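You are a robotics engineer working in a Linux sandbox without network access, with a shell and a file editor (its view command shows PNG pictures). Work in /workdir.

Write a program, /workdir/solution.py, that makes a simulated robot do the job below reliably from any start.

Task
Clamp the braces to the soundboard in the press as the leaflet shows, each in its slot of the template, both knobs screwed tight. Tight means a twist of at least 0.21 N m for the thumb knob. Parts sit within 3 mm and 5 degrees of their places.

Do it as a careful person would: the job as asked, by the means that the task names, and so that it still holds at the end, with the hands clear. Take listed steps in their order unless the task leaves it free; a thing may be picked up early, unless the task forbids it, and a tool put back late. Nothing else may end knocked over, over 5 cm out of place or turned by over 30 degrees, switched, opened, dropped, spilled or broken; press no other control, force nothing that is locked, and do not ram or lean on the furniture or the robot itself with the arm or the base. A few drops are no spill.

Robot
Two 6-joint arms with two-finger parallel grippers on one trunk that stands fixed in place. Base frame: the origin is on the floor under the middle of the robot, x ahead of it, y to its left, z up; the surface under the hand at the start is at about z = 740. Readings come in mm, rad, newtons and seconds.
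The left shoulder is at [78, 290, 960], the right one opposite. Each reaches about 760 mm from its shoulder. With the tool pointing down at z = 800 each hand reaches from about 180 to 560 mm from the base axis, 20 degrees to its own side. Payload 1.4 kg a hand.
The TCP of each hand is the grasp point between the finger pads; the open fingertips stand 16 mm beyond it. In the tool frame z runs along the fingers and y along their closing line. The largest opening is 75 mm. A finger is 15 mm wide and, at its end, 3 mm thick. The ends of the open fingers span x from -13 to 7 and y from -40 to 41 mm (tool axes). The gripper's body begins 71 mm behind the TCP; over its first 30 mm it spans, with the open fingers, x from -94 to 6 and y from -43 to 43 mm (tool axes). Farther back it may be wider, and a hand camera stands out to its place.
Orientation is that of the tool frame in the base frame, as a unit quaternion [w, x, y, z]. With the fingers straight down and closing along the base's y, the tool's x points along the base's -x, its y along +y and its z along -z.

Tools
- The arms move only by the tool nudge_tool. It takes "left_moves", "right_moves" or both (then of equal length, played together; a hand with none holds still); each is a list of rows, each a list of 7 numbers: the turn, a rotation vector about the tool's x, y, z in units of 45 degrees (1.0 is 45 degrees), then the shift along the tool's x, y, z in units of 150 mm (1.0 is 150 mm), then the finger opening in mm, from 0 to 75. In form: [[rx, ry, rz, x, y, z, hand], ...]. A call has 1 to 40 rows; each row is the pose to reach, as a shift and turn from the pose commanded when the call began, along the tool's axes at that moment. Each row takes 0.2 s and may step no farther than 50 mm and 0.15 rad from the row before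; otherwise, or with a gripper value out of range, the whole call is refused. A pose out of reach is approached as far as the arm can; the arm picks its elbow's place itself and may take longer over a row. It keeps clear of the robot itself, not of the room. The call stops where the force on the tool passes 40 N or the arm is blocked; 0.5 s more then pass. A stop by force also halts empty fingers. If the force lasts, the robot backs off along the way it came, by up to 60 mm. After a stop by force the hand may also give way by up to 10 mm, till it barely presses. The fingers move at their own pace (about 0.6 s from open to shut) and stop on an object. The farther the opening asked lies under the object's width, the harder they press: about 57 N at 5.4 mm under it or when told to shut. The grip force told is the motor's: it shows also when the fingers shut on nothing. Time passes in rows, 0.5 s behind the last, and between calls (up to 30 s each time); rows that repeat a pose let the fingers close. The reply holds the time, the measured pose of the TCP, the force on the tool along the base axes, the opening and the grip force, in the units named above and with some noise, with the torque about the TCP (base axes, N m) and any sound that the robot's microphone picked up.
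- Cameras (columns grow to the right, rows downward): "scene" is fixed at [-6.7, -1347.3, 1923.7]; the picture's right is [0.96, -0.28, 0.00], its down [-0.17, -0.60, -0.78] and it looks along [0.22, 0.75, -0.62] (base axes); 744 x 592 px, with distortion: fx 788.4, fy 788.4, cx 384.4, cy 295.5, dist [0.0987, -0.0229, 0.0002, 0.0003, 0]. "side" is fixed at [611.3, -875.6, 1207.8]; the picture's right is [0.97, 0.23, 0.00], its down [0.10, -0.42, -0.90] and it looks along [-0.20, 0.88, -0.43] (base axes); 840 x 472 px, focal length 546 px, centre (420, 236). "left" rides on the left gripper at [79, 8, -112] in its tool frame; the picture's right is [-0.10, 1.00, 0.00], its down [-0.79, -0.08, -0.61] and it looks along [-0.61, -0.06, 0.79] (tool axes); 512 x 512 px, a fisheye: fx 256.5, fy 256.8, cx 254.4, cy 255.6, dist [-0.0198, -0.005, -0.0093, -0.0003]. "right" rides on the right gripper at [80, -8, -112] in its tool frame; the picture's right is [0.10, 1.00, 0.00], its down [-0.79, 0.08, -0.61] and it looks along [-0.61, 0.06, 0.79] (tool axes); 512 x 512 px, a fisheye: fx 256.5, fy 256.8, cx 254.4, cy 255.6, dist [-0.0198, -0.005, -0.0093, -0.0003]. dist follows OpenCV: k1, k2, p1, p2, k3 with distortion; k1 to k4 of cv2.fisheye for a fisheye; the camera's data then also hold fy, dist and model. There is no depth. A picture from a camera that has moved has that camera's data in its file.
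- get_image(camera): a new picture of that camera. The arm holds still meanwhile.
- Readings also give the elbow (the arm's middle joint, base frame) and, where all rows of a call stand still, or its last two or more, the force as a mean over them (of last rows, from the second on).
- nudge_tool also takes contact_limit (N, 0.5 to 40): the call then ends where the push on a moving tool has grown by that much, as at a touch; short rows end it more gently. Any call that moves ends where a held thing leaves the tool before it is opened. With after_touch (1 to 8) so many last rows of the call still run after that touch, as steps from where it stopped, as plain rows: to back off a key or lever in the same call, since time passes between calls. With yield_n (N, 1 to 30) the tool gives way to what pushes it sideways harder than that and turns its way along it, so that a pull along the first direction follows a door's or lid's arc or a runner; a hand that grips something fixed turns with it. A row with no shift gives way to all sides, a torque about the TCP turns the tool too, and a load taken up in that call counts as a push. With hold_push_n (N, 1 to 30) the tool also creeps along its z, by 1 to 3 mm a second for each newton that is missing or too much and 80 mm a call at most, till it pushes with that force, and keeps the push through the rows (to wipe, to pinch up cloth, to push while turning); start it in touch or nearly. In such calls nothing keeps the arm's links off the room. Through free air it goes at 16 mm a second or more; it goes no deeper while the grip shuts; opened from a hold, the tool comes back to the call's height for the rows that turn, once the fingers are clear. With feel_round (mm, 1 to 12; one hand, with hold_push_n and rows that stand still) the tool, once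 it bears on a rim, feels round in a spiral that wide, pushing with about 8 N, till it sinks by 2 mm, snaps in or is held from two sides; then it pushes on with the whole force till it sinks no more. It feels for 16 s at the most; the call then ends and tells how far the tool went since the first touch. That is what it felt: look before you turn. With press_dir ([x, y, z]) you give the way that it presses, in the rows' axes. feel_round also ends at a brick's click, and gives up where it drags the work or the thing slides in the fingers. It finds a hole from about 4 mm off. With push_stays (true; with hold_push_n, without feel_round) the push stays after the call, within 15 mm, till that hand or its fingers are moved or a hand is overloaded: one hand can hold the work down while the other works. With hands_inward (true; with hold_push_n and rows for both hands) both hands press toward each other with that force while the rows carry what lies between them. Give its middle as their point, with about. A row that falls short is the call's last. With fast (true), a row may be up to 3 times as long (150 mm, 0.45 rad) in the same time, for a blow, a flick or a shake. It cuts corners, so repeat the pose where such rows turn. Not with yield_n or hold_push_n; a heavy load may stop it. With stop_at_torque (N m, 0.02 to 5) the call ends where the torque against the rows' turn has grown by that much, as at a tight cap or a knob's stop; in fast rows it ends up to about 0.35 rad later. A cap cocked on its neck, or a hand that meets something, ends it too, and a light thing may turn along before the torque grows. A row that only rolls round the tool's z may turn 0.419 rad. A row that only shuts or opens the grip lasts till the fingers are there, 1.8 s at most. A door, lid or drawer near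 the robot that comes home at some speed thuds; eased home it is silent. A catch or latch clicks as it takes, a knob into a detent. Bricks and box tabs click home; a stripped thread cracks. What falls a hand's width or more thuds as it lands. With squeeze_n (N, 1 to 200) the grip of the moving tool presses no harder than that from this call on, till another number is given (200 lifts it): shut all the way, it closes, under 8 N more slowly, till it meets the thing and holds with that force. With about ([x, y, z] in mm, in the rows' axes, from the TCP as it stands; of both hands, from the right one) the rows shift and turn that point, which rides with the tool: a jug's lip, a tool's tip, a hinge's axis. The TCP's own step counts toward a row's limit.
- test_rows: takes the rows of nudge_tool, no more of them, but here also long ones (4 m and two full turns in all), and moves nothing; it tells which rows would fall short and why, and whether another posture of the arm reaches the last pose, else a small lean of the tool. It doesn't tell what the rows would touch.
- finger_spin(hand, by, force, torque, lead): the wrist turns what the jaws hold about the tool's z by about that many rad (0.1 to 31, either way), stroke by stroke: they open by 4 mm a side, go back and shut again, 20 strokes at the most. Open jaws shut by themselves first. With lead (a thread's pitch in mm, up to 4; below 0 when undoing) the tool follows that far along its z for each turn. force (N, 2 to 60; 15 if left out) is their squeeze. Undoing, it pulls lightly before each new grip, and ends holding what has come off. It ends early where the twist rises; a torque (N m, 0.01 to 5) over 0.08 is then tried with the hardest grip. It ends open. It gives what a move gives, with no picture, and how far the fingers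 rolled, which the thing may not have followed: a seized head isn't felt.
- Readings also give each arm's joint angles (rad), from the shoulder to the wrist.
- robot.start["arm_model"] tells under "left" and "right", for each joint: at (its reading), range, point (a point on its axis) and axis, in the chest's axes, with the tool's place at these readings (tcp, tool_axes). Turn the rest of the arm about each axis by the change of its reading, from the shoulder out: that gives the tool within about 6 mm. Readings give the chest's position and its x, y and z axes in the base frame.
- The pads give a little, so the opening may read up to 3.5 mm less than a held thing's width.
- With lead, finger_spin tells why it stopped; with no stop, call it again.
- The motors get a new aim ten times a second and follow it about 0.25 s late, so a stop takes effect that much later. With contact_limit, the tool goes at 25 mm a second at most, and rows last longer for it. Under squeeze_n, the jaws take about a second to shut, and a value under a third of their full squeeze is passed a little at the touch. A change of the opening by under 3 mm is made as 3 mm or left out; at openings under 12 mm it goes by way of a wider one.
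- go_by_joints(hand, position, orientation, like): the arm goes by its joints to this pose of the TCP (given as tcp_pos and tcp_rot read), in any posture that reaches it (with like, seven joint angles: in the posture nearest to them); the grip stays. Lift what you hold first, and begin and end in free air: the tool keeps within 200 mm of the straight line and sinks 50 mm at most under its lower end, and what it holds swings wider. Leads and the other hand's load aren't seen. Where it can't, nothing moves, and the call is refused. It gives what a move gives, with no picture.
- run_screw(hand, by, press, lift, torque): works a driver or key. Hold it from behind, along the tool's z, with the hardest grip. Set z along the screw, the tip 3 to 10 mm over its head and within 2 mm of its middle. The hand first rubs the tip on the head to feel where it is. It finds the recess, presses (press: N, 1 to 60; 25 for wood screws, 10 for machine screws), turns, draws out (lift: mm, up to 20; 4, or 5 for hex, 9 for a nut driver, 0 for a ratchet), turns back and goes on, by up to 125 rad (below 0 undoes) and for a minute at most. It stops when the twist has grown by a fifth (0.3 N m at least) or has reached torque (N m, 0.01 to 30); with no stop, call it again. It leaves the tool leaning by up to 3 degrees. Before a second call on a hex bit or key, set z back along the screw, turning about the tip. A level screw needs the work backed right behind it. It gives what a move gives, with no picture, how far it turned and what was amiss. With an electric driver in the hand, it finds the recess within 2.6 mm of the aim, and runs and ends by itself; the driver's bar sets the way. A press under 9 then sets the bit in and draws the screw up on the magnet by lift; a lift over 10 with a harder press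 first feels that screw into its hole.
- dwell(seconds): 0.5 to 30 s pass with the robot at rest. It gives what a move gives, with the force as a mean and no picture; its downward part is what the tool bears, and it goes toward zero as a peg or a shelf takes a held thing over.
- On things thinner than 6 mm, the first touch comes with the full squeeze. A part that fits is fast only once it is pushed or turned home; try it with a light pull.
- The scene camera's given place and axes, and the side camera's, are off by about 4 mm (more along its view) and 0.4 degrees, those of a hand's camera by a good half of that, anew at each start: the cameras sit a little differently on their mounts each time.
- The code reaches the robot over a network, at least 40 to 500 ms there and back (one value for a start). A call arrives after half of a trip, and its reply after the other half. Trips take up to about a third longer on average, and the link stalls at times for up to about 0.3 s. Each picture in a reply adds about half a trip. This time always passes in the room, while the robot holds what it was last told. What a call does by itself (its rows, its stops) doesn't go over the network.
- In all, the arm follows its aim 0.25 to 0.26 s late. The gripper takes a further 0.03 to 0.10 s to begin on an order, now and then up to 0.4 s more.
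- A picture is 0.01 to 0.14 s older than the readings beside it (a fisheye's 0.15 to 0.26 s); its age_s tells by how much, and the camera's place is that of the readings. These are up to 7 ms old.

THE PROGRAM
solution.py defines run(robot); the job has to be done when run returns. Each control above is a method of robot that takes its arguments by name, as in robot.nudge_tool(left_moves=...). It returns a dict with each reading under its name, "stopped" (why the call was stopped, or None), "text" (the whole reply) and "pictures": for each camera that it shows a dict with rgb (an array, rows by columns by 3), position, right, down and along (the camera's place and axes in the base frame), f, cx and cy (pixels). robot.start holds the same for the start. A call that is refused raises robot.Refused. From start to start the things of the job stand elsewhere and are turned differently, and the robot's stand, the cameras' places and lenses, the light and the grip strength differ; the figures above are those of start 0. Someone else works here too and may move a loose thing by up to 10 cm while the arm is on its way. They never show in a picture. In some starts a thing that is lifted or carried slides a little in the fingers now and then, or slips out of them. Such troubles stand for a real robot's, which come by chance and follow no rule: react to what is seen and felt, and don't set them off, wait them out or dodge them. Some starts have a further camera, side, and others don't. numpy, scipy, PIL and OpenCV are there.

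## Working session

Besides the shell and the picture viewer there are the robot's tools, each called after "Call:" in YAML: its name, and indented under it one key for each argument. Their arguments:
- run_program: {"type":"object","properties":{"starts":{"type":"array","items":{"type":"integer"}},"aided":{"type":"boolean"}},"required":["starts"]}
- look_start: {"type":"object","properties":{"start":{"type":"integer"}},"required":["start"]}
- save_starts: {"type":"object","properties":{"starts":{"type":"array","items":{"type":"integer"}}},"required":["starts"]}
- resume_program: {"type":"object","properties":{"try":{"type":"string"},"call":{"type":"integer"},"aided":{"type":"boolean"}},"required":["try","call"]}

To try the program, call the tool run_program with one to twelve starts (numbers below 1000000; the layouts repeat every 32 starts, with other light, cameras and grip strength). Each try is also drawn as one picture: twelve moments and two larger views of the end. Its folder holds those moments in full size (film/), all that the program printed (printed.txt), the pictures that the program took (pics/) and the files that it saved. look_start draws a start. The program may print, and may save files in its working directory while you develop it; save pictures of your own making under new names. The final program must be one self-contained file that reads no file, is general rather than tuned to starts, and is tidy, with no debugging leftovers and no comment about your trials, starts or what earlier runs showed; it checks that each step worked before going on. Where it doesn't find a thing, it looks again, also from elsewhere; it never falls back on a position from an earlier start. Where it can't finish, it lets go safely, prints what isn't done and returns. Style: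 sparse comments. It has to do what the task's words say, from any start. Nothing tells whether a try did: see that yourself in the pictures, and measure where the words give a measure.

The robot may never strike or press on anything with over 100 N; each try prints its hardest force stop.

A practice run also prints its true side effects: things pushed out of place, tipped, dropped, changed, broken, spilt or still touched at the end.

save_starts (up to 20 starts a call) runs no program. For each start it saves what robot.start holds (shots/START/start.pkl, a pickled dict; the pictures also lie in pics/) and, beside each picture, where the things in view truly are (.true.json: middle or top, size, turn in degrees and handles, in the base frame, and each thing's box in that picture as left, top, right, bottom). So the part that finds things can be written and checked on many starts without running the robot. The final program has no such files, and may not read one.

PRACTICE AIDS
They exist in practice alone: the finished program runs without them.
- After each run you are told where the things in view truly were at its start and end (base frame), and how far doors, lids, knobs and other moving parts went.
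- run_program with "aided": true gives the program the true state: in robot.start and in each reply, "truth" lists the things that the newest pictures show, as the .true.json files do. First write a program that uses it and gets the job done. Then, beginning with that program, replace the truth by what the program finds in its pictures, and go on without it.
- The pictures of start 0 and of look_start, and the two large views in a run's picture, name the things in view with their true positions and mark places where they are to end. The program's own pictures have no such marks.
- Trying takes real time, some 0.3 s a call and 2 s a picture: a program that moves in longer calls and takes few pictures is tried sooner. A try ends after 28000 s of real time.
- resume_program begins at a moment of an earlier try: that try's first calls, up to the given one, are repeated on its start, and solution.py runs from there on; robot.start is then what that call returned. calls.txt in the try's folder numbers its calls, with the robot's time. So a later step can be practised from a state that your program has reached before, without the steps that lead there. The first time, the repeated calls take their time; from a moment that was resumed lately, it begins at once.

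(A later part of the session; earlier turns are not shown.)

```bash
cd /workdir && cat src/i_job.py
```

```text
# The job

HALF_TURN = flat(yaw=np.pi)
MEETING = shift(400, 0, TABLE + 120)  # where one hand passes a brace to the other
PLACES = [(x, y) for y in (-490, -250, -10, 230, 480) for x in (310, 490, 670)]
CUES = {BOARD: wooden, TEMPLATE: orange, CAUL: wooden}


class Job(Hands):

    def __init__(self, robot):
        super().__init__(robot)
        self.plates, self.before, self.work = {}, {}, None

    def survey(self):
        x, y = self.press.X[:2, 3]
        for hand, shape in (('right', TEMPLATE), ('left', BOARD)):
            if shape not in self.plates:
                places = [(x + ahead, y + SIDE[hand] * aside) for aside in (280, 420) for ahead in (-70, -200, 50)]
                pic, fit = self.find(self.arm(hand), shape, TABLE + 24, CUES[shape], places)
                self.learn(pic, fit, TABLE + 24)
                self.plates[shape] = Thing(shape, levelled(fit.X, TABLE + 24))
                self.rests[shape] = Thing(REST, levelled(fit.X, TABLE))
                self.things += [self.plates[shape], self.rests[shape]]
        pic, fit = self.find(self.nearer((x, y)), CAUL, TABLE, wooden, [(x - 185, y), (x - 185, y + 80), (x - 185, y - 80)])
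        self.plates[CAUL] = Thing(CAUL, levelled(fit.X, TABLE))
        self.things.append(self.plates[CAUL])

    def look_over(self):
        """Scans the whole table, and keeps the pictures to tell later where a dropped brace has got to."""
        self.before = {place: self.glance(place) for place in PLACES}
        for pic in self.before.values():
            self.scan(pic)
        self.find_holder()

    def look_for(self, name):
        for turn, place in itertools.product((0, 45, -45), PLACES[::-1 if name == KNOB.name else 1]):
            if not self.loose(name):
                self.scan(self.glance(place, turn=turn))
        if not self.loose(name):
            raise Trouble(f'no {name} is to be seen')

    def inspect(self, thing):
        """Takes a close look at a small part; gives it as it is now seen."""
        self.work = thing
        self.forget(thing)
        for turn in (0, 40):
            near = [t for t in self.scan(self.glance(thing.X[:3, 3], 200, turn)) if t.shape.name == thing.shape.name]
            if near:
                return min(near, key=lambda t: apart(t.X, thing.X))
        raise Trouble(f'the {thing.shape.name} is not where it was')

    def choose(self, name, targets):
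        """The loose part of this name that is handiest for the targets."""
        def cost(thing):
            move = best_move(self.models, standing.grasps, thing.X, targets, self.boxes([thing]), 20, 1.0)
            return (move.cost if move else 20) + 5 * (thing.trust < .58) + 30 * (thing.shape is not standing)

        standing, astray = UPRIGHT.get(name, KNOB), [t for t in self.loose(name) if self.on_press(t.X)]
        if astray:
            return astray[0]
        self.look_for(name)
        return self.inspect(min(self.loose(name), key=cost))

    def fetch(self, thing, targets, rise, models=None):
        """Takes a thing by a grasp that suits one of the targets, putting it down on the way where that helps."""
        self.work, models = thing, models or self.models
        for stops in range(4):
            boxes = self.boxes([thing])
            move = direct = best_move(models, thing.shape.grasps, thing.X, targets, boxes, rise, 1.0)
            if not direct or direct.cost > 3 + 2 * stops:
                spots = [X for X in self.spots(thing) if np.abs(apply(X, HOLES) - apply(thing.X, HOLES)).max() > 15]
                detour = spots and best_detour(models, thing.shape, thing.X, spots, targets, boxes, rise)
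                if detour and (not direct or detour.cost + 1 + 2 * stops < direct.cost):
                    move = detour
            if not move:
                break
            arm = self.arm(move.hand)
            if not self.on_press(thing.X):
                thing.origin = thing.X
            self.take(arm, thing, move.grasp)
            if move is direct:
                return arm, move.to
            self.put(arm, move.to)
        raise Trouble(f'the {thing.shape.name} cannot be reached')

    def lay_plate(self, shape, z):
        thing = self.work = self.plates[shape]
        places = [shift(z=z)] + [shift(z=z) @ HALF_TURN] * (shape is CAUL)
        place = min(places, key=lambda T: abs(yaw_of(inv(self.press.X @ T) @ thing.X)))
        holes = apply(inv(self.press.X @ place) @ thing.X, HOLES) - HOLES
        arm = self.arms[self.busy]
        if np.abs(holes[:, :2]).max() > 8 or holes[:, 2].max() + z > STUD_TOP - 3:
            arm, X = self.fetch(thing, [self.press.X @ T for T in places], STUD_TOP + 8 - z)
            place = inv(self.press.X) @ X
            self.slide_down(arm, place, self.onto_studs(arm, place))
        for _ in range(3):
            if self.proud(arm, thing, self.press, place, (0, SHANK_TOP - z)) < 4.3:
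                return self.settled(thing, self.press.X @ place)
            move = best_move(self.models, shape.grasps, thing.X, [self.press.X @ place], self.boxes([thing]), 10, 1.0)
            if not move:
                break
            arm = self.arm(move.hand)
            self.take(arm, thing, move.grasp, 0)
            self.slide_down(arm, place, self.over(arm, self.press))
        raise Trouble(f'the {shape.name} hangs on the studs')

    def lay_caul(self):
        """Lays the caul; where that would stretch the arms too far, the press is drawn a little nearer first."""
        def handy(press):
            strains = efforts(self.models, CAUL.grasps, [press @ shift(z=CAUL_LEVEL)], 35)
            return (strains + [g.cost for g in CAUL.grasps]).min() < 3.3

        while not handy(self.press.X) and apart(self.press.X, self.press.origin) < 30 and not self.on_press(self.plates[CAUL].X):
            hand = self.nearer(self.press.X[:3, 3]).hand
            self.draw_press(next((d for d in range(20, 60, 5) if handy(drawn(self.press.X, hand, d - 8))), 60))
        self.lay_plate(CAUL, CAUL_LEVEL)

    def settled(self, thing, X):
        thing.X, self.work = X, None
        self.stack.append(thing)

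    def foot_of(self, thing):
        """Looks at a lying brace from the side, bringing it nearer if need be; tells to which side its foot is."""
        views = [Grasp((0, 0), 77, way * 90 * DEG, tilt, 0, 0, (45 - tilt) / 5) for way in (1, -1) for tilt in (45, 40, 35)]
        for _ in range(3):
            move = best_move(self.models, views, thing.X, [thing.X], self.boxes(), 0)
            if move:
                arm = self.arm(move.hand)
                arm.opening = 75.0
                self.travel(arm, arm.model.solve(thing.X @ move.grasp.G))
                return foot_side(*self.sight(arm, thing), thing.shape)
            spots = [X for X in self.spots(thing) if takeable(self.models, views[::3], X, PLINTH)[1].min(initial=9) < 1]
            self.put(*self.fetch(thing, spots, 20))
        raise Trouble(f'the foot of the {thing.shape.name} is not to be seen')

    def stand_up(self, thing):
        """Stands a lying brace on its foot: one hand offers it by an end, and the other takes it at right angles."""
        self.work = thing
        foot, giver = self.foot_of(thing), self.nearer(thing.X[:3, 3])
        taker, side = next(arm for arm in self.arms.values() if arm is not giver), SIDE[giver.hand]
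        turn, (length, width, height) = flat(yaw=np.pi * (foot != side)), SIZES[thing.shape.name]
        X = self.fetch(thing, [MEETING @ pose(rx(-side * 45 * DEG)) @ turn], 20, [giver.model])[1]
        self.travel(giver, giver.model.solve(X @ inv(thing.X)))
        self.feel(giver, giver.look(), spread(.2, .4))
        upright = Thing(UPRIGHT[thing.shape.name], giver.tool() @ thing.X @ turn @ pose(rx(side * 90 * DEG), (0, side * height / 2, width / 2)))
        grasp = Grasp((length / 2 - 54, 0), 6, 0, 10, width, 24)
        try:
            self.travel(taker, taker.model.solve(upright.X @ shift(z=80) @ grasp.G))
            if not self.seize(taker, upright, grasp):
                raise Trouble(f'the fingers missed the {thing.shape.name}')
        finally:
            done, self.busy = (giver, taker.hand) if taker.held else (taker, giver.hand)
            done.held = None
            done.grip(45)
            done.follow(done.line(done.tool() @ shift(z=-60)), .3)
            self.park(done)
        self.work, upright.origin = upright, thing.origin
        self.feel(taker, taker.look(), spread(1, 1.5))
        self.put(taker, self.spot_for(taker))
        return self.inspect(upright)

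    def rake(self, thing):
        """Sweeps a far brace nearer with the caul; gives it as it is then seen."""
        arm, caul = self.nearer(thing.X[:3, 3]), self.plates[CAUL]
        fixed, heading = np.vstack([self.boxes([caul, *self.loose()]), self.leaflet()]), bearing(arm.hand, thing.X[:3, 3])
        grasp, poses, end = best_stroke(arm.model, caul, thing, self.boxes([caul, thing]), fixed, self.press.X[1, 3])
        drawn_in = arm.model.solve(flat(*SHOULDER[arm.hand], heading) @ pose(pointing(0, grasp.tilt * DEG), (350, 0, -100)))
        self.work = caul
        self.take(arm, caul, grasp)
        self.travel(arm, drawn_in)
        self.travel(arm, arm.model.solve(shift(z=25) @ poses[0] @ inv(caul.X)))
        for leg in (poses[:1], poses[1:]):
            arm.follow([arm.model.solve(shift(z=-2) @ X @ inv(caul.X)) for X in leg], .25, False)
        thing.X = end
        arm.rise(40)
        self.travel(arm, drawn_in)
        self.put(arm, caul.origin)
        return self.inspect(thing)

    def set_brace(self, name, slot):
        template = self.plates[TEMPLATE]
        targets = [template.X @ slot, template.X @ slot @ HALF_TURN]
        thing = self.choose(name, targets)
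        for _ in range(3):
            if not takeable(self.models, thing.shape.grasps + thing.shape.rough, thing.X, self.boxes([thing]))[0]:
                thing = self.rake(thing)
        while thing.shape is not UPRIGHT[name]:
            thing = self.stand_up(thing)
        arm, X = self.fetch(thing, targets, 20)
        place = inv(template.X) @ X
        self.insert(arm, template, place, TEMPLATE.top)
        self.let_go(arm, X, 8)
        if self.proud(arm, thing, template, place) > 2.2:
            raise Trouble(f'the {name} is not down in its slot')
        self.settled(thing, X)

    def right_knob(self, thing):
        """Turns a knob that has fallen over towards standing on its hub, as far as the wrist can at one go."""
        tilt = thing.shape.tilt
        if tilt == 180:
            thing.X = flat(*thing.X[:3, 3], bearing(self.busy, thing.X[:3, 3]) + np.pi)
        turned = knob_resting(max(0, tilt - TURN_UP)) @ inv(knob_resting(tilt))
        self.put(*self.fetch(thing, [X @ turned for X in self.spots(thing)], 20))
        return self.inspect(thing)

    def start_knob(self, x):
        targets = [self.press.X @ flat(x, 0, THREAD_TOP, yaw) for yaw in np.arange(0, 360, 15) * DEG]
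        self.scan(self.glance(self.plates[CAUL].origin[:3, 3]))  # the caul may have hidden one
        thing = self.choose(KNOB.name, targets)
        for _ in range(6):
            if thing.shape in TIPPED:
                thing = self.right_knob(thing)
        if thing.shape in TIPPED:
            raise Trouble('the knob does not stand up')
        arm, X = self.fetch(thing, targets, 20)
        place = inv(self.press.X) @ X
        self.insert(arm, self.press, place, STUD_TOP - THREAD_TOP)
        self.let_go(arm, X, 10)
        if self.proud(arm, thing, self.press, place) > 6:
            raise Trouble('the knob is not on its stud')
        thing.turns, thing.idle, thing.tight = 0, [.08], False
        self.settled(thing, X)

    def tighten(self, x):
        """Screws the knob on this stud down, stroke by stroke, till the twist tells that it is tight."""
        place = shift(x, 0, CAUL_TOP)
        knob = min(self.stack, key=lambda t: apart(t.X, self.press.X @ place))
        seat = (self.press.X @ place)[:3, 3]
        hand, grasp, start, end = best_sweep(self.models, seat, self.boxes([knob, self.press]))
        arm = self.arm(hand)
        arm.opening = grasp.opening
        self.travel(arm, arm.model.solve(shift(z=30) @ flat(*seat, start) @ grasp.G))
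        seat = (self.base_in(arm.look(), self.press) @ place)[:3, 3]
        ready = flat(*seat, start) @ grasp.G
        arm.settle(shift(z=26) @ ready, 2, (.4, .4, .5, 1, 1, .3), 2)
        arm.follow(arm.line(ready), .3)
        squeeze = 22
        while True:
            arm.settle(ready, 1.5, tries=2)
            arm.grip(0, squeeze_n=squeeze)
            if not 25 < arm.width < 35:
                raise Trouble('the fingers missed the knob')
            knob.turns += (start - end) / (2 * np.pi)
            step = 4 * DEG if knob.tight else 15 * DEG if knob.turns > 5.1 else start - end
            most = self.turn_knob(arm, seat, grasp, start, end, step, knob.idle)
            knob.tight = most > .17
            if most >= TIGHT:
                break
            if knob.turns > 14:
                raise Trouble('the knob does not get tight')
            squeeze = min(squeeze + 6 * knob.tight, 50)
        arm.rise(30)
        if self.proud(arm, knob, self.press, place) > 3.5:
            raise Trouble('the knob is tight before it is down')

    def strays(self, lost):
        """Poses of the things that have newly come to lie on the table and may be the lost brace, the likeliest first."""
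        name, found = lost.shape.name, []
        size, known = SIZES[name][0], [t for t in self.things if t.shape in SMALL and t not in self.loose(name)]
        fixtures = np.vstack([t.boxes() for t in known] + [rest.boxes()[:2] for rest in self.rests.values()])
        for place, before in self.before.items():
            pic = self.uncovered(self.glance(place), known, 3)
            for patch in arrivals(pic, before):
                X, length, width = self.resting(pic, patch)
                far, ends = np.linalg.norm(pic.T[:3, 3] - X[:3, 3]), apply(X, np.outer([1, -1], [.4 * length, 0, 0]))
                core = 2 * cv2.distanceTransform(patch, cv2.DIST_L2, 3).max() * far / pic.f[0]
                colour = stuff(pic)[name][patch > 0].mean()
                fringe = any(all(clearance(end[None], box[None], 0) < 10 for end in ends) for box in fixtures)
                alike = .45 * size < length < size + 25 and width < 36 and core > 12 and colour > .25
                if alike and far < 450 and X[0, 3] > 205 and not fringe:
                    found.append((abs(length - size - 4) + far / 10 + apart(X, lost.X) / 12 - 25 * colour, X))
        return [X for _, X in sorted(found, key=lambda f: f[0])]

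    def clear_stray(self, lost):
        """Takes a brace that lies anyhow, on or against something, to the free mat."""
        name = lost.shape.name
        for X in self.strays(lost)[:2]:
            thing, doubles = Thing(LYING.get(name, UPRIGHT[name]), X), [t for t in self.loose(name) if apart(t.X, X) < 20]
            spots = sorted(self.spots(thing), key=lambda spot: apart(spot, X))[:1200]
            move = best_move(self.models, stray_grasps(SIZES[name][0]), X, spots, self.boxes(doubles))
            if move:
                arm = self.arm(move.hand)
                arm.opening = move.grasp.opening
                self.travel(arm, arm.model.solve(shift(z=45) @ X @ move.grasp.A))
                if self.seize(arm, thing, move.grasp):
                    self.forget(*doubles)
                    arm.rise(55, .3)
                    return self.put(arm, shift(z=move.grasp.proud) @ move.to)

    def find_plate(self, thing):
        """Looks for a plate around the place where it was last, and on the studs."""
        point, shape, loose = thing.X[:3, 3], thing.shape, spread(np.array([8, 8, 5]), np.array([10, 10, 15]))
        known = [thing.X] + [self.press.X @ shift(z=z) for z in (8, SHANK_TOP, STUD_TOP)]
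        known += [levelled(thing.X, z) @ shift(0, y) for z in (TABLE + 5, TABLE + 30, TABLE + 55) for y in (-25, 0, 25)]
        for step in ((0, 0), (-70, 0), (0, 90), (0, -90), (70, 0)):
            pic = self.view(self.nearer(point), np.r_[point[:2] + step, TABLE + 24], 340, 10)
            starts = known + [X for z in (0, 25, 50) for X in guesses(pic, shape, TABLE + z, pale if shape is BOARD else CUES[shape], 3)]
            fit = max((fit_at(pic, shape.edges, X, loose) for X in starts), key=lambda f: f.good * f.share)
            if fit.share > .55 and fit.good > len(shape.edges.P) / 8:
                thing.X = fit.X
                return self.things.append(thing)
        raise Trouble(f'the {shape.name} is not to be seen')

    def knobs_on_press(self, pic):
        """Fits of the loose knobs that a picture shows on the caul or beside it on the press."""
        pic, masks, fits = self.uncovered(pic, [t for t in self.stack if t.shape is KNOB], 3), stuff(pic), []
        masks['knob'] &= masks['hub'] | (pic.img[..., 0] < .9 * table_green(pic)[1])
        masks['mat'] = 1 - masks['knob']
        for patch in patches(pic, masks['knob']):
            X, length, width = moments(pic, cv2.findNonZero(patch), self.press.X[2, 3] + CAUL_TOP + 9)
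            if self.on_press(X) and 15 < width and length < 55:
                z = self.press.X[2, 3] + CAUL_TOP * (clearance(X[None, :3, 3] - 12 * UP, self.plates[CAUL].boxes()) < 2)
                fits += [fit_patch(pic, masks, shape, patch, z) for shape in (KNOB, *TIPPED)]
        return [fit for fit in fits if fit.merit > .55]

    def find_on_press(self):
        for point in apply(self.press.X, .7 * HOLES + UP * CAUL_TOP):
            fits = self.knobs_on_press(self.oversee(self.nearer(point), self.press, point, 250, 10, 0, ()))
            if fits:
                best = max(fits, key=lambda f: f.merit)
                return self.things.append(Thing(best.shape, best.X))

    def find_again(self, thing, trial):
        if thing.shape is KNOB and thing in self.things and self.on_press(thing.X) and trial % 2:
            return
        self.forget(thing)
        if thing.shape not in SMALL:
            return self.find_plate(thing)
        name, count = thing.shape.name, len(self.loose(thing.shape.name))
        self.scan(self.glance(thing.X[:3, 3]))
        missing = len(self.loose(name)) <= count
        if name in SIZES and (missing or trial > 1):
            self.clear_stray(thing)
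        elif missing and not any(self.on_press(t.X) for t in self.loose(name)):
            self.find_on_press()

    def spot_for(self, arm):
        """A handy place on the mat for the small part that this arm holds."""
        thing, spots = arm.held, self.spots(arm.held)
        costs = efforts([arm.model], [thing.grasp], [*spots, thing.origin])[0, :-1, 0] + [apart(X, arm.tool()) / 300 for X in spots]
        free = (spots[k] for k in np.argsort(costs) if np.isfinite(costs[k]) and hand_clear(spots[k] @ thing.grasp.G, thing.grasp.opening, self.boxes()))
        return next(free, thing.origin)

    def free_hand(self):
        """Lifts the hand clear and puts down what it still holds."""
        arm = self.arms[self.busy]
        if arm.held and not arm.holds():
            arm.held.X, arm.held = arm.tool() @ arm.held.X, None
        if not arm.held:
            arm.grip(max(arm.opening, arm.width + 8))
        if arm.tool()[2, 3] < TABLE + 130:
            arm.rise(55)
        arm.anchor()
        if arm.held:
            self.put(arm, self.spot_for(arm) if arm.held.shape in SMALL else arm.held.origin)

    def recover(self, trial):
        self.free_hand()
        if self.stack:
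            with contextlib.suppress(Trouble):
                self.track_press(self.arms[self.busy])
        if self.work:
            self.find_again(self.work, trial)

    def steps(self):
        yield 'finding the press', self.find_press, ()
        yield 'finding the plates', self.survey, ()
        yield 'the soundboard', self.lay_plate, (BOARD, 0)
        yield 'the template', self.lay_plate, (TEMPLATE, BOARD.top)
        yield 'finding the small parts', self.look_over, ()
        for name, slots in SLOTS.items():
            for k, slot in enumerate(slots, 1):
                yield f'{name} {k}', self.set_brace, (name, slot)
        yield 'the caul', self.lay_caul, ()
        for words, x in (('left', STUD), ('right', -STUD)):
            yield f'putting on the {words} knob', self.start_knob, (x,)
        for words, x in (('tightening the left', STUD), ('tightening the right', -STUD), ('rechecking the left', STUD)):
            yield f'{words} knob', self.tighten, (x,)

    def attempt(self, step, args=()):
        for trial in range(10):
            try:
                if trial:
                    self.recover(trial)
                step(*args)
                return True
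            except Exception as trouble:  # whatever went wrong, the hand has to be freed
                print('Trouble:', trouble)
        return False

    def withdraw(self):
        self.free_hand()
        self.park(self.arms[self.busy])


def run(robot):
    job = Job(robot)
    steps = list(job.steps())
    while steps and job.attempt(*steps[0][1:]):
        steps.pop(0)
    job.attempt(job.withdraw)
    print('Not done: ' + ', '.join(words for words, _, _ in steps) if steps else 'The braces are clamped and both knobs are tight.')
```

```bash
cd /workdir && cat src/d_arm.py src/g_plan.py
```

```text
# The arms

class Model:
    """Where a hand truly is: the read chain with a displaced base, joint offsets, sag, gains and a camera mount."""
    DOUBT = np.r_[np.array([1, 1, 2]) * DEG, 8, 8, 8, np.array([2.5] * 5 + [1, 1, 4, 4] + [.2] * 6 + [.2] * 3) * DEG, .7, .7, .7]
    PLAY = np.array([.13, .04, .04, .06, .13, .13]) * DEG

    def __init__(self, hand):
        self.hand, self.mount = hand, MOUNT[hand]
        self.par, self.cov = np.zeros(len(self.DOUBT)), np.diag(self.DOUBT ** 2)

    def load(self, q):
        """Gravity's torque on each joint, roughly."""
        T, p, axes = chain(self.hand, q)
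        centres = np.array([(p[1] + p[2]) / 2, (p[2] + p[3]) / 2, p[3], p[4] + 40 * T[:3, 2]])
        masses = np.array([[1.2, 1, .4, 1], [0, 1, .4, 1], [0, 0, 0, 1], [0, 0, 0, 1]]) / 1000
        arms = centres[None] - p[1:5, None]
        return np.r_[0, ((axes[1:5, 1:2] * arms[..., 0] - axes[1:5, 0:1] * arms[..., 1]) * masses).sum(1), 0]

    def terms(self, q):
        return np.c_[np.eye(6)[:, 1:], np.diag(self.load(q))[:, 1:5], np.diag(q - [0, .8, 1.3, .7, 1.57, 0])]

    def base(self):
        return shift(*SHOULDER[self.hand]) @ twist(self.par[:6]) @ shift(*-SHOULDER[self.hand])

    def chain(self, q):
        T, p, axes = chain(self.hand, q + self.terms(q) @ self.par[6:-6])
        base = self.base()
        return base @ T, screws(apply(base, p), axes @ base[:3, :3].T)

    def tool(self, q):
        return self.chain(q)[0]

    def eye(self):
        return self.mount @ twist(self.par[-6:])

    def camera(self, q):
        """The camera's pose, its derivatives by the parameters, and its scatter from play, as twists in the room."""
        T, S = self.chain(q)
        T = T @ self.eye()
        J = np.c_[adjoint(shift(*SHOULDER[self.hand])), S @ self.terms(q), adjoint(T)]
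        return T, J, (S * self.PLAY ** 2) @ S.T + carried(spread(.04, .2), T)

    def solve(self, T):
        """The joint readings at which the tool is at T, or as near as the arm gets."""
        q = np.clip(joints(self.hand, T)[0], Q_MIN, Q_MAX)
        for _ in range(3):
            q = np.clip(joints(self.hand, T @ inv(self.tool(q)) @ chain(self.hand, q)[0])[0], Q_MIN, Q_MAX)
        return q


def calibrate(models, views, press):
    """Fits both arms' models and the press's place to views (hand, joints, fit, z); those with a z only tell level and height."""
    n = len(Model.DOUBT)
    prior = np.diag(np.r_[Model.DOUBT, Model.DOUBT, .3, 100, 100] ** -2.0)
    for _ in range(3):
        H, g = prior.copy(), -prior @ np.r_[models['left'].par, models['right'].par, 0, 0, 0]
        for hand, q, fit, z in views:
            T, J, scatter = models[hand].camera(q)
            seen = T @ fit.C
            X = press if z is None else flat(*seen[:2, 3], z, yaw_of(seen))
            A = adjoint(inv(X))
            cov = A @ scatter @ A.T + np.linalg.inv(fit.info + np.linalg.inv(spread(20, 200)))
            if z is not None:
                cov += spread(np.array([.15, .15, 60]), [500, 500, .6])
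            D = np.zeros((6, 2 * n + 3))
            D[:, (0 if hand == 'left' else n):][:, :n] = A @ J
            D[2:5, -3:] = -np.eye(3) * (z is None)
            r, W = untwist(inv(X) @ seen), np.linalg.inv(cov)
            predicted = cov + A @ J @ models[hand].cov @ J.T @ A.T
            W /= max(1, r @ np.linalg.solve(predicted, r) / 20)
            H += D.T @ W @ D
            g -= D.T @ W @ r
        cov = np.linalg.inv(H)
        x = cov @ g
        for hand, at in (('left', 0), ('right', n)):
            models[hand].par += x[at:at + n]
        press = press @ flat(x[-2], x[-1], 0, x[-3])
    cov = np.linalg.inv(H[:-3, :-3])
    models['left'].cov, models['right'].cov = cov[:n, :n], cov[n:, n:]
    return press


class Arm:
    """Moves one arm by its joints and leads each of them past its friction."""
    SCATTER = np.array([.1, .16, .26, .2, .13, .13]) * DEG
    FRICTION, LOAD_FRICTION, SAG = np.array([[.49, .47, .69, .57, .76, .64], [0, .97, 0, 3.9, 5, 0], [0, .22, .22, .9, 5.5, 0]]) * DEG
    GIVE = np.array([0, .56, .85, 4.5, 4.6, 4.5]) * DEG / 1000
    SUBSETS = [np.array(s, bool) for s in itertools.product((0, 1), repeat=6)]

    def __init__(self, robot, hand):
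        self.robot, self.hand, self.model = robot, hand, Model(hand)
        self.drag, self.bias = np.zeros(6), np.zeros(6)
        self.opening, self.held, self.fingers = 75.0, None, []
        self.gains = white_balance(Picture(robot.start['pictures'][hand]), hand)
        self.note(robot.start)
        self.aim = self.q.copy()

    def note(self, reply):
        q = np.array(reply[self.hand + '_joint angles'], float)[[0, 1, 3, 4, 5, 6]]
        T, points, axes = chain(self.hand, q)
        J = np.cross(axes, T[:3, 3] - points).T
        miss = reply[self.hand + '_tcp_pos'] - T[:3, 3]
        self.q = q + np.linalg.solve(J.T @ J + np.eye(6) * 300 ** 2, J.T @ miss)
        self.width = float(reply[self.hand + '_width'])
        self.force, self.torque = np.array(reply[self.hand + '_force']), np.array(reply[self.hand + '_ft_torque'])

    def tool(self):
        return self.model.tool(self.q)

    def stretched(self):
        """Whether the elbow is so nearly straight that it is slow to take up a new aim."""
        return bool(self.q[2] < CRANK + 36 * DEG)

    def holds(self):
        return bool(self.held) and self.width > self.held.grasp.span - 5

    def twist_about(self, point):
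        """The torque on the tool about the vertical through a point."""
        return self.torque[2] + np.cross(self.tool()[:3, 3] - point, self.force)[2] / 1000

    def anchor(self):
        """Sets the commanded pose to the present one; only in free air."""
        q = np.clip(self.q, Q_MIN, Q_MAX)
        T = chain(self.hand, q)[0]
        x, y, z, w = Rotation.from_matrix(T[:3, :3]).as_quat().tolist()
        self.note(self.robot.go_by_joints(hand=self.hand, position=T[:3, 3].tolist(), orientation=[w, x, y, z], like=np.insert(q, 2, 0).tolist()))
        self.aim = q

    def send(self, aims, pace=1.0, **options):
        """Plays joint aims, with rows in between where a step would be too long."""
        path, last = [], self.aim
        for aim in np.clip(aims, Q_MIN, Q_MAX):
            poses = [chain(self.hand, q)[0] for q in np.linspace(last, aim, 5)]
            steps = np.array([untwist(inv(a) @ b) for a, b in zip(poses, poses[1:])])
            n = 4 * max(np.linalg.norm(steps[:, :3], axis=1).max() / .135, np.linalg.norm(steps[:, 3:], axis=1).max() / 44) / pace
            path += list(np.linspace(last, aim, int(n) + 2)[1:])
            last = aim
        while path:
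            back, rows = inv(chain(self.hand, self.aim)[0]), []
            for q in path[:40]:
                x = untwist(back @ chain(self.hand, q)[0])
                if np.linalg.norm(x[:3]) > 2.9:
                    break
                rows.append([*(x[:3] / (45 * DEG)).tolist(), *(x[3:] / 150).tolist(), float(self.opening)])
            reply = self.robot.nudge_tool(**{self.hand + '_moves': rows}, **options)
            self.note(reply)
            self.aim, path = path[len(rows) - 1], path[len(rows):]
            if reply['stopped'] or 'out of reach' in reply['text']:
                self.aim = self.q.copy()
                raise Trouble(f"the {self.hand} arm was stopped: {reply['stopped'] or 'out of reach'}")

    def led(self, q, way=0):
        """The aim that drags the joints to q while they move the given way, or rests them there."""
        load = self.model.load(q)
        aim = q + way * (self.FRICTION + self.LOAD_FRICTION * np.abs(load) + self.drag) - self.SAG * load + self.bias
        if self.held:
            T, points, axes = chain(self.hand, q)
            aim += self.GIVE * self.held.shape.weight * np.cross(axes, (T @ self.held.X)[:3, 3] - points)[:, 2]
        return aim

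    def leading(self, path):
        """Aims for joint waypoints, with the friction taken up beforehand."""
        aims, last = [], self.q
        for q in path:
            way = np.sign(q - last) * (np.abs(q - last) > .02 * DEG)
            aims += [self.led(last + (q - last) * .02, way), self.led(q, way)]
            last = q
        return aims, way

    def follow(self, path, pace, learn=True):
        start, (aims, way), repeats = self.q, self.leading(path), 3 if self.stretched() else 1
        self.send(aims + [aims[-1]] * repeats + [self.led(path[-1])] * repeats, pace)
        if learn:
            stuck = np.abs(self.q - start) < .3 * np.abs(path[-1] - start)
            miss = np.clip(path[-1] - self.q + .15 * DEG * way * stuck, -.5 * DEG, .5 * DEG)
            self.drag = np.clip(self.drag + .12 * miss * way, -.25 * DEG, .6 * DEG)
            self.bias = np.clip(self.bias + .18 * miss * np.abs(way), -DEG, DEG)

    def relax(self):
        """Stops pushing on whatever is in the way."""
        self.send([self.led(self.q)] * 2)

    def line(self, T, step=25.0):
        start = self.tool()
        turn, move = rvec(T[:3, :3] @ start[:3, :3].T), T[:3, 3] - start[:3, 3]
        n = 1 + int(max(np.linalg.norm(move) / step, np.linalg.norm(turn) / .2))
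        return [self.model.solve(pose(rot(turn * k / n) @ start[:3, :3], start[:3, 3] + move * k / n)) for k in range(1, n + 1)]

    def rise(self, height, pace=.25):
        self.follow(self.line(shift(z=height) @ self.tool()), pace)

    def dipped(self, q, depth):
        """The joint angles that put the tool lower by the shoulder alone."""
        T, S = self.model.chain(q)
        return q - np.eye(6)[1] * depth / (adjoint(shift(*-T[:3, 3])) @ S)[5, 1]

    def motion(self, points):
        """Where points of the tool's frame are, how they move with the joints, and how the tool turns."""
        T, S = self.model.chain(self.q)
        P = apply(T, points)
        return P, np.stack([S[3:] + np.cross(S[:3].T, p).T for p in P]), S[:3]

    def mend(self, measure, within, tries):
        """Creeps, by the joints that do it best, till the error is small; measure gives it with its derivative."""
        for k in range(tries):
            error, J = measure()
            if np.linalg.norm(error) < within * (1 + .6 * k / tries):
                break
            options = []
            for use in self.SUBSETS[1:]:
                step = np.zeros(6)
                step[use] = np.linalg.solve(J[:, use].T @ J[:, use] + np.eye(use.sum()) * 60, J[:, use].T @ error)
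                step = np.clip(self.q + step, Q_MIN, Q_MAX) - self.q
                options.append((np.sum((error - J @ step) ** 2) + .6 * np.sum((J[:, use] * self.SCATTER[use]) ** 2), step))
            left, step = min(options, key=lambda o: o[0])
            if left > error @ error:
                break
            self.follow([self.q + step], .3)

    def settle(self, goal, within, weights=(.4, .4, .5, 1, 1, .8), tries=4):
        """Brings the fingertips to their place; the weights are per degree and per mm."""
        tip, W = np.array([[0, 0, 12.0]]), np.asarray(weights) / [DEG, DEG, DEG, 1, 1, 1]

        def measure():
            P, J, turn = self.motion(tip)
            return W * np.r_[rvec(goal[:3, :3] @ self.tool()[:3, :3].T), (apply(goal, tip) - P)[0]], W[:, None] * np.vstack([turn, J[0]])

        self.mend(measure, within, tries)

    def grip(self, opening, **options):
        self.opening = float(np.clip(opening, 0, 75))
        self.send([self.aim if self.stretched() else self.led(self.q)] * 2, **options)

    def look(self):
        """A picture from this hand's camera, with the gripper masked."""
        for _ in range(6 * self.stretched()):
            q = self.q
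            self.note(self.robot.dwell(seconds=.5))
            if np.abs(self.q - q).max() < .2 * DEG:
                break
        pic = Picture(self.robot.get_image(camera=self.hand)['pictures'][self.hand], self.gains)
        pic.q, pic.hand = self.q.copy(), self.hand
        if self.width > 70 and len(self.fingers) < 7:
            self.learn_mount(pic)
        self.place_camera(pic)
        return pic.without(pic.shadow(finger_lumps(self.width) + BODY, inv(self.model.mount), 2))

    def place_camera(self, pic):
        pic.T, J, scatter = self.model.camera(pic.q)
        pic.cov = J @ self.model.cov @ J.T + scatter

    def learn_mount(self, pic):
        def displaced(by):
            return Fit(pic, finger_edges(self.width), shift(*by) @ inv(mount), carried(spread(.2, 1.7), mount))

        mount = MOUNT[self.hand]
        fit = max((displaced(UP * z) for z in (0, 4, -4, 8, -8, 12, -12)), key=lambda f: f.share)
        fit = displaced((fit.C @ mount)[:3, 3])
        if fit.share > .7:
            self.fingers.append(untwist(mount @ fit.C))
            self.model.mount = inv(twist(np.median(self.fingers, 0))) @ mount


# Grasps

TURN_UP = 76  # degrees by which one grasp can turn a knob about the closing line


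class Grasp:
    """A tool pose G in a thing's frame, with the fingertips over a point and down to the height low.

    The hand comes in at A, which leans about the thing's length where the arm would not reach otherwise.
    The fingers open to span + slack, and may shut to as much as span + play.
    """

    def __init__(self, point, low, heading, tilt, span, slack, cost=0.0, lean=0.0, play=3.0):
        R = pointing(heading, tilt * DEG)
        p = np.array([*point, 0.0]) - R @ [2, 0, 14]
        p[2] = low - min((R @ [x, 0, 16])[2] for x in (-3, 7))
        self.G, self.span, self.opening, self.tilt, self.play = pose(R, p), span, min(75.0, span + slack), tilt, play
        self.A = shift(z=low) @ pose(rx(lean * DEG)) @ shift(z=-low) @ self.G
        self.low, self.proud, self.sink = low, max(0.0, .8 - low), 2.5 * (abs(lean) > 20)
        self.cost = cost + (tilt / (38 if tilt > 0 else 18)) ** 2 + (lean / 12) ** 2


def pinches(point, closing, span, low, slack, cost=0.0, tilts=range(-20, 51, 5), **options):
    return [Grasp(point, low, closing + way * 90 * DEG, tilt, span, slack, cost, **options) for way in (1, -1) for tilt in tilts]


def board_grasps(low):
    """From the sound hole to the outline, where the two edges are near enough to parallel."""
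    centre, grasps = SOUND_HOLE.mean(0), []
    out = resample(guitar(), .5)[0] - centre
    for angle, cost in ((20, .3), (30, .2), (40, 0), (50, .3), (100, .1), (105, .1)):
        far = np.linalg.norm(out[np.abs(np.arctan2(out[:, 1], out[:, 0]) - angle * DEG).argmin()])
        for a in (angle * DEG, -angle * DEG):
            grasps += pinches(centre + rz(a)[:2, 0] * (far + 22.9) / 2, a, far - 22.9, low, 9, cost + 9 * (low > 0), range(-20, 51 - 15 * (low > 0), 5))
    return grasps


def template_grasps():
    grasps = pinches((49, 0), 0, 67.6, .8, 7, .3) + pinches((19.4, 0), 0, 8.4, .8, 7, .8)
    for side in (1, -1):
        grasps += pinches((46, side * 41.5), 90 * DEG, 37, .8, 14, .5)
        grasps += [g for x, cost in ((-25, .3), (-45, .7), (-62, 1.4)) for g in pinches((x, side * 32.7), 90 * DEG, 55.8, -2, 7, cost)]
    return grasps


def far_grasps(length, width, height):
    """Rough grasps that only serve to bring a wooden part nearer."""
    grasps, tilts = [], (0, 15, 30, 40, 48, 52)
    for x, lean in itertools.product((0, length / 2 - 8, 8 - length / 2), range(-40, 41, 8)):
        s, c = np.sin(abs(lean) * DEG), np.cos(lean * DEG)
        low = max(height / 6, 1 + (width / 2 + 10) * s)
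        if (height - low) * c - width / 2 * s > 2.4:  # the upper finger gets past the top
            grasps += pinches((x, 0), 90 * DEG, width, low, 14, 2 + (x / 50) ** 2, tilts, lean=lean)
    for way, low, skew, tilt in itertools.product((1, -1), (4, 7), (0, 12, -12), range(46, 55, 2)):
        if length + abs(skew) < 70 and low < height / 2:
            grasps.append(Grasp((0, way * (3 - width / 2 + abs(skew) / 4)), low, (way * 90 + skew) * DEG, tilt, length + abs(skew) / 10, 14, 2 + low / 4))
    return grasps


def wood_grasps(shape):
    """The grasps that are fit for the work, and those that will do for moving the part."""
    length, width = np.ptp(shape.outline, axis=0).tolist()
    xs, short, thin, lying = np.linspace(-1, 1, 5) * (length / 2 - 14), length < 70, width < 8, shape.top < 10
    low, rough = 1.5 if lying else 8.5, far_grasps(length, width, shape.top)
    sides = [g for x in xs for g in pinches((x, 0), 90 * DEG, width, low, 14, (x / 30) ** 2)]
    ends = pinches((0, 0), 0, length, low, 14, .2 if length < 50 else .6) * short
    if lying:
        offered = [Grasp((way * (length / 2 - 7), 0), low, (1 - way) * 90 * DEG, tilt, width, 14) for way in (1, -1) for tilt in range(0, 21, 5)]
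        return offered, sides + ends + rough
    for grasp in sides + ends:
        grasp.cost += (grasp.tilt / (30 if grasp.span < 8 else 42)) ** 4
    return [g for g in sides if g.tilt <= 40 or not thin] + ends, rough


def tipped_grasps(shape):
    """The grasps by which the wrist can turn a fallen knob up, and those that will do for moving it."""
    low, turn, tilts = max(.8, knob_resting(shape.tilt)[2] @ (0, 0, 11.5, 1) - 7), min(shape.tilt, TURN_UP), range(-28, 53, 4)
    turning = [Grasp((0, 0), low, heading, tilt, 30, 18) for heading, way in ((0, 1), (np.pi, -1)) for tilt in tilts if tilt + way * turn in tilts]
    endwise = pinches((-3, 0), 0, 17, low, 18, 1, tilts) * (shape.tilt == 90)
    return turning, pinches((0, 0), 90 * DEG, 30, low, 18, 0, tilts) + endwise


def stray_grasps(length):
    """Wide pinches for a brace that lies anyhow, as deep as its surroundings allow."""
    grasps = pinches((0, 0), 0, length, 1.5, 14, 4.0, play=10) * (length < 70)
    for x, low, slack, lean in itertools.product((0, -.25, .25, -.42, .42), (1.5, -6, -13), (16, 24, 32), (0, -20, 20)):
        cost = 12 * x * x + (low + 13) / 12 + (40 / slack) ** 2
        grasps += pinches((x * length, 0), 90 * DEG, 8, low, slack, cost, (-15, 0, 15, 30, 45), lean=lean, play=10)
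    return grasps


BOARD.rough, TEMPLATE.grasps = board_grasps(.5), template_grasps()
for board_grasp in board_grasps(-6.5):
    hides_press = board_grasp.span < 35 and board_grasp.G[0, 2] > .2  # by the waist, with the camera low over the wide end
    (BOARD.rough if hides_press else BOARD.grasps).append(board_grasp)
CAUL.grasps = [g for x in (-70, -45, -20, 0, 20, 45, 70) for g in pinches((x, 0), 90 * DEG, 22, 14, 20, (x / 35) ** 2)]
KNOB.grasps = [g for a in range(0, 180, 15) for g in pinches((0, 0), a * DEG, 30, 6, 18, 0, range(-20, 41, 5))]
KNOB.rough = [g for a in range(0, 180, 10) for low, cost, tilts in ((6, 0, (45, 50)), (8, 2, (52, 54))) for g in pinches((0, 0), a * DEG, 30, low, 18, cost, tilts)]
for tipped in TIPPED:
    tipped.grasps, tipped.rough = tipped_grasps(tipped)
for wood in [*UPRIGHT.values(), *LYING.values()]:
    wood.grasps, wood.rough = wood_grasps(wood)


def strain(model, T):
    """How awkward tool poses (any leading axes) are for an arm; infinite where it cannot take them."""
    q, spare = joints(model.hand, inv(model.base()) @ T)
    q = q - model.terms(np.array([0, .9, 1.0, .8, 1.57, 0])) @ model.par[6:-6]
    room = np.delete(np.minimum(q - Q_MIN, Q_MAX - q), 2, -1).min(-1) / DEG
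    cost = (38 / (np.maximum(spare, 0) + 10)) ** 2 + (7 / (np.maximum(room, 0) + 2)) ** 2
    return np.where((spare > 3) & (room > 2) & (q[..., 2] < 2.8), cost, np.inf)


def hand_clear(T, opening, boxes, camera_gap=12):
    parts = (np.vstack(finger_lumps(opening)), .4), (np.vstack(BODY), 6), (CAMERA, camera_gap)
    return all(clearance(apply(T, points), boxes) > gap for points, gap in parts)


class Move:
    """One hand takes a thing by a grasp and puts it down at a pose."""

    def __init__(self, cost, hand, grasp, to):
        self.cost, self.hand, self.grasp, self.to = cost, hand, grasp, to


def efforts(models, grasps, poses, rise=25.0, taking=False):
    """The strain of coming down by rise, by arm, pose of the thing and grasp."""
    T = np.array(poses)[:, None] @ np.array([g.A if taking else g.G for g in grasps]).reshape(-1, 4, 4)
    return np.array([np.maximum(strain(model, T), strain(model, shift(z=rise) @ T)) for model in models])


def takeable(models, grasps, X, boxes):
    """Those of the grasps that an arm can take at X, and the strain for each arm."""
    X = shift(z=max(0, TABLE - X[2, 3])) @ X
    strains = efforts(models, grasps, [X], taking=True)
    keep = [k for k, g in enumerate(grasps) if np.isfinite(strains[..., k]).any() and hand_clear(X @ g.A, g.opening, boxes, 5)]
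    return [grasps[k] for k in keep], strains[..., keep]


def placing(models, grasps, taking, targets, boxes, rise=25.0, care=.5):
    """The easiest move to one of the targets, given the strain of taking the thing by each grasp; None if there is none."""
    costs = care * (efforts(models, grasps, targets, rise) + [g.cost for g in grasps]) + .5 * taking
    for index in np.argsort(costs, axis=None)[:600]:
        m, t, g = np.unravel_index(index, costs.shape)
        grasp = grasps[g]
        if np.isfinite(costs[m, t, g]) and hand_clear(shift(z=grasp.proud) @ targets[t] @ grasp.G, min(grasp.opening, grasp.span + 7), boxes):
            return Move(costs[m, t, g], models[m].hand, grasp, targets[t])
    return None


def best_move(models, grasps, X, targets, boxes, rise=25.0, care=.5):
    return placing(models, *takeable(models, grasps, X, boxes), targets, boxes, rise, care)


def best_detour(models, shape, X, spots, targets, boxes, rise):
    """The first of two moves that lead to a target by way of one of the spots, with the cost of both."""
    early, taking = takeable(models, shape.grasps + shape.rough, X, boxes)
    first = .5 * ([g.cost for g in early] + taking + efforts(models, early, spots)).min((0, 2), initial=np.inf)
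    ending = [g.cost for g in shape.grasps] + efforts(models, shape.grasps, targets, rise).min(1, keepdims=True)
    second = (ending + .5 * efforts(models, shape.grasps, spots)).min((0, 2), initial=50)
    moves = []
    for s in np.argsort(first + second)[:300]:
        there = len(moves) < 10 and placing(models, early, taking, [spots[s]], boxes)
        if there:
            on = best_move(models, shape.grasps, spots[s], targets, boxes, rise, 1.0)
            there.cost += on.cost if on else 50
            moves.append(there)
    return min(moves, key=lambda m: m.cost, default=None)


def drawn(press, hand, distance):
    """Where the press stands once the stud on this hand's side has come that much nearer."""
    pivot = min(apply(press, HOLES), key=lambda stud: SIDE[hand] * stud[1])
    return flat(*pivot, SIDE[hand] * distance / (2 * STUD)) @ shift(*-pivot) @ press


def best_stroke(model, caul, part, boxes, fixed, middle):
    """The grasp and the poses by which the caul's long edge best sweeps a far part nearer, and where the part then lies."""
    def way_left(X):
        far = [apart(T, shift(*SHOULDER[model.hand])) for T in (X, part.X)]
        return max(0, far[0] - 610) if far[0] < far[1] - 15 and abs(X[1, 3] - middle) < 570 else np.inf

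    grasps, taking = takeable([model], [g for g in CAUL.grasps if g.tilt >= 25], caul.X, boxes)
    nose_down = pose(ry(2.5 * DEG)) @ shift(-160) @ flat(yaw=np.pi * (SIDE[model.hand] * caul.X[1, 0] > 0))
    points, options, low = apply(part.X, part.shape.points), [], TABLE + HOLDER.top
    flats, boxes, fixed = boxes[boxes[:, 5] <= low], boxes[boxes[:, 5] > low], fixed[fixed[:, 5] > low]
    for side, skew, nose, radius in itertools.product((1, -1), range(-20, 61, 10), (70, 100), (160, 280, 700)):
        frame = flat(*part.X[:2, 3], TABLE, bearing(model.hand, part.X[:3, 3]) + side * skew * DEG)
        pivot = frame @ shift(-radius, side * ((side * apply(inv(frame), points)[:, 1]).min() - 15))
        swings = [pivot @ flat(yaw=side * way / radius) @ inv(pivot) for way in range(0, 260, 15)]
        poses = [swing @ pivot @ shift(radius + nose, -side * 50) @ nose_down for swing in swings]
        ends = [swing @ part.X for swing in swings[:1] + swings[:-1]]
        swept = [np.vstack([apply(X, CAUL.points), apply(swing, points)]) for X, swing in zip(poses, swings)]
        bumps = [np.inf if clearance(P, fixed if k else np.vstack([fixed, boxes]), 0) < 8 else 12 * (clearance(P, boxes, 0) < 8) for k, P in enumerate(swept)]
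        drag = np.cumsum([2.5 * (clearance(P, flats, 0) < 4) for P in swept])
        costs = np.maximum.accumulate(efforts([model], grasps, poses)[0] + np.c_[bumps]) + np.c_[drag] + taking[0] + [g.cost for g in grasps]
        options += [(cost + way_left(ends[k]) / 3, grasps[g], poses[:k + 1], ends[k]) for (k, g), cost in np.ndenumerate(costs) if np.isfinite(cost)]
    for cost, grasp, poses, end in sorted(options, key=lambda o: o[0]):
        if np.isfinite(cost) and all(hand_clear(X @ grasp.G, grasp.span, fixed, 5) for X in poses):
            return grasp, poses, end
    raise Trouble(f'the {part.shape.name} cannot be reached')


def best_sweep(models, seat, boxes):
    """The hand, the grasp and the two end headings of the handiest stroke that turns a knob on this seat."""
    options = []
    for model, tilt in itertools.product(models, range(10, 51, 5)):
        grasp = Grasp((0, 0), 4.5, 0, tilt, 30, 14)
        headings = bearing(model.hand, seat) + np.arange(-90, 91, 10) * DEG
        T = np.array([flat(*seat, heading) @ grasp.G for heading in headings])
        costs = np.maximum(strain(model, T), strain(model, shift(z=20) @ T))
        costs[[not (np.isfinite(c) and hand_clear(shift(z=-2) @ t, grasp.opening, boxes)) for c, t in zip(costs, T)]] = np.inf
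        for a, b in itertools.combinations(range(len(headings)), 2):
            options.append((costs[a:b + 1].max() / 2 + 30 / (b - a) + (tilt / 38) ** 2, model.hand, grasp, headings[b], headings[a]))
    cost, *sweep = min(options, key=lambda o: o[0])
    if not np.isfinite(cost):
        raise Trouble('the knob cannot be reached')
    return sweep
```

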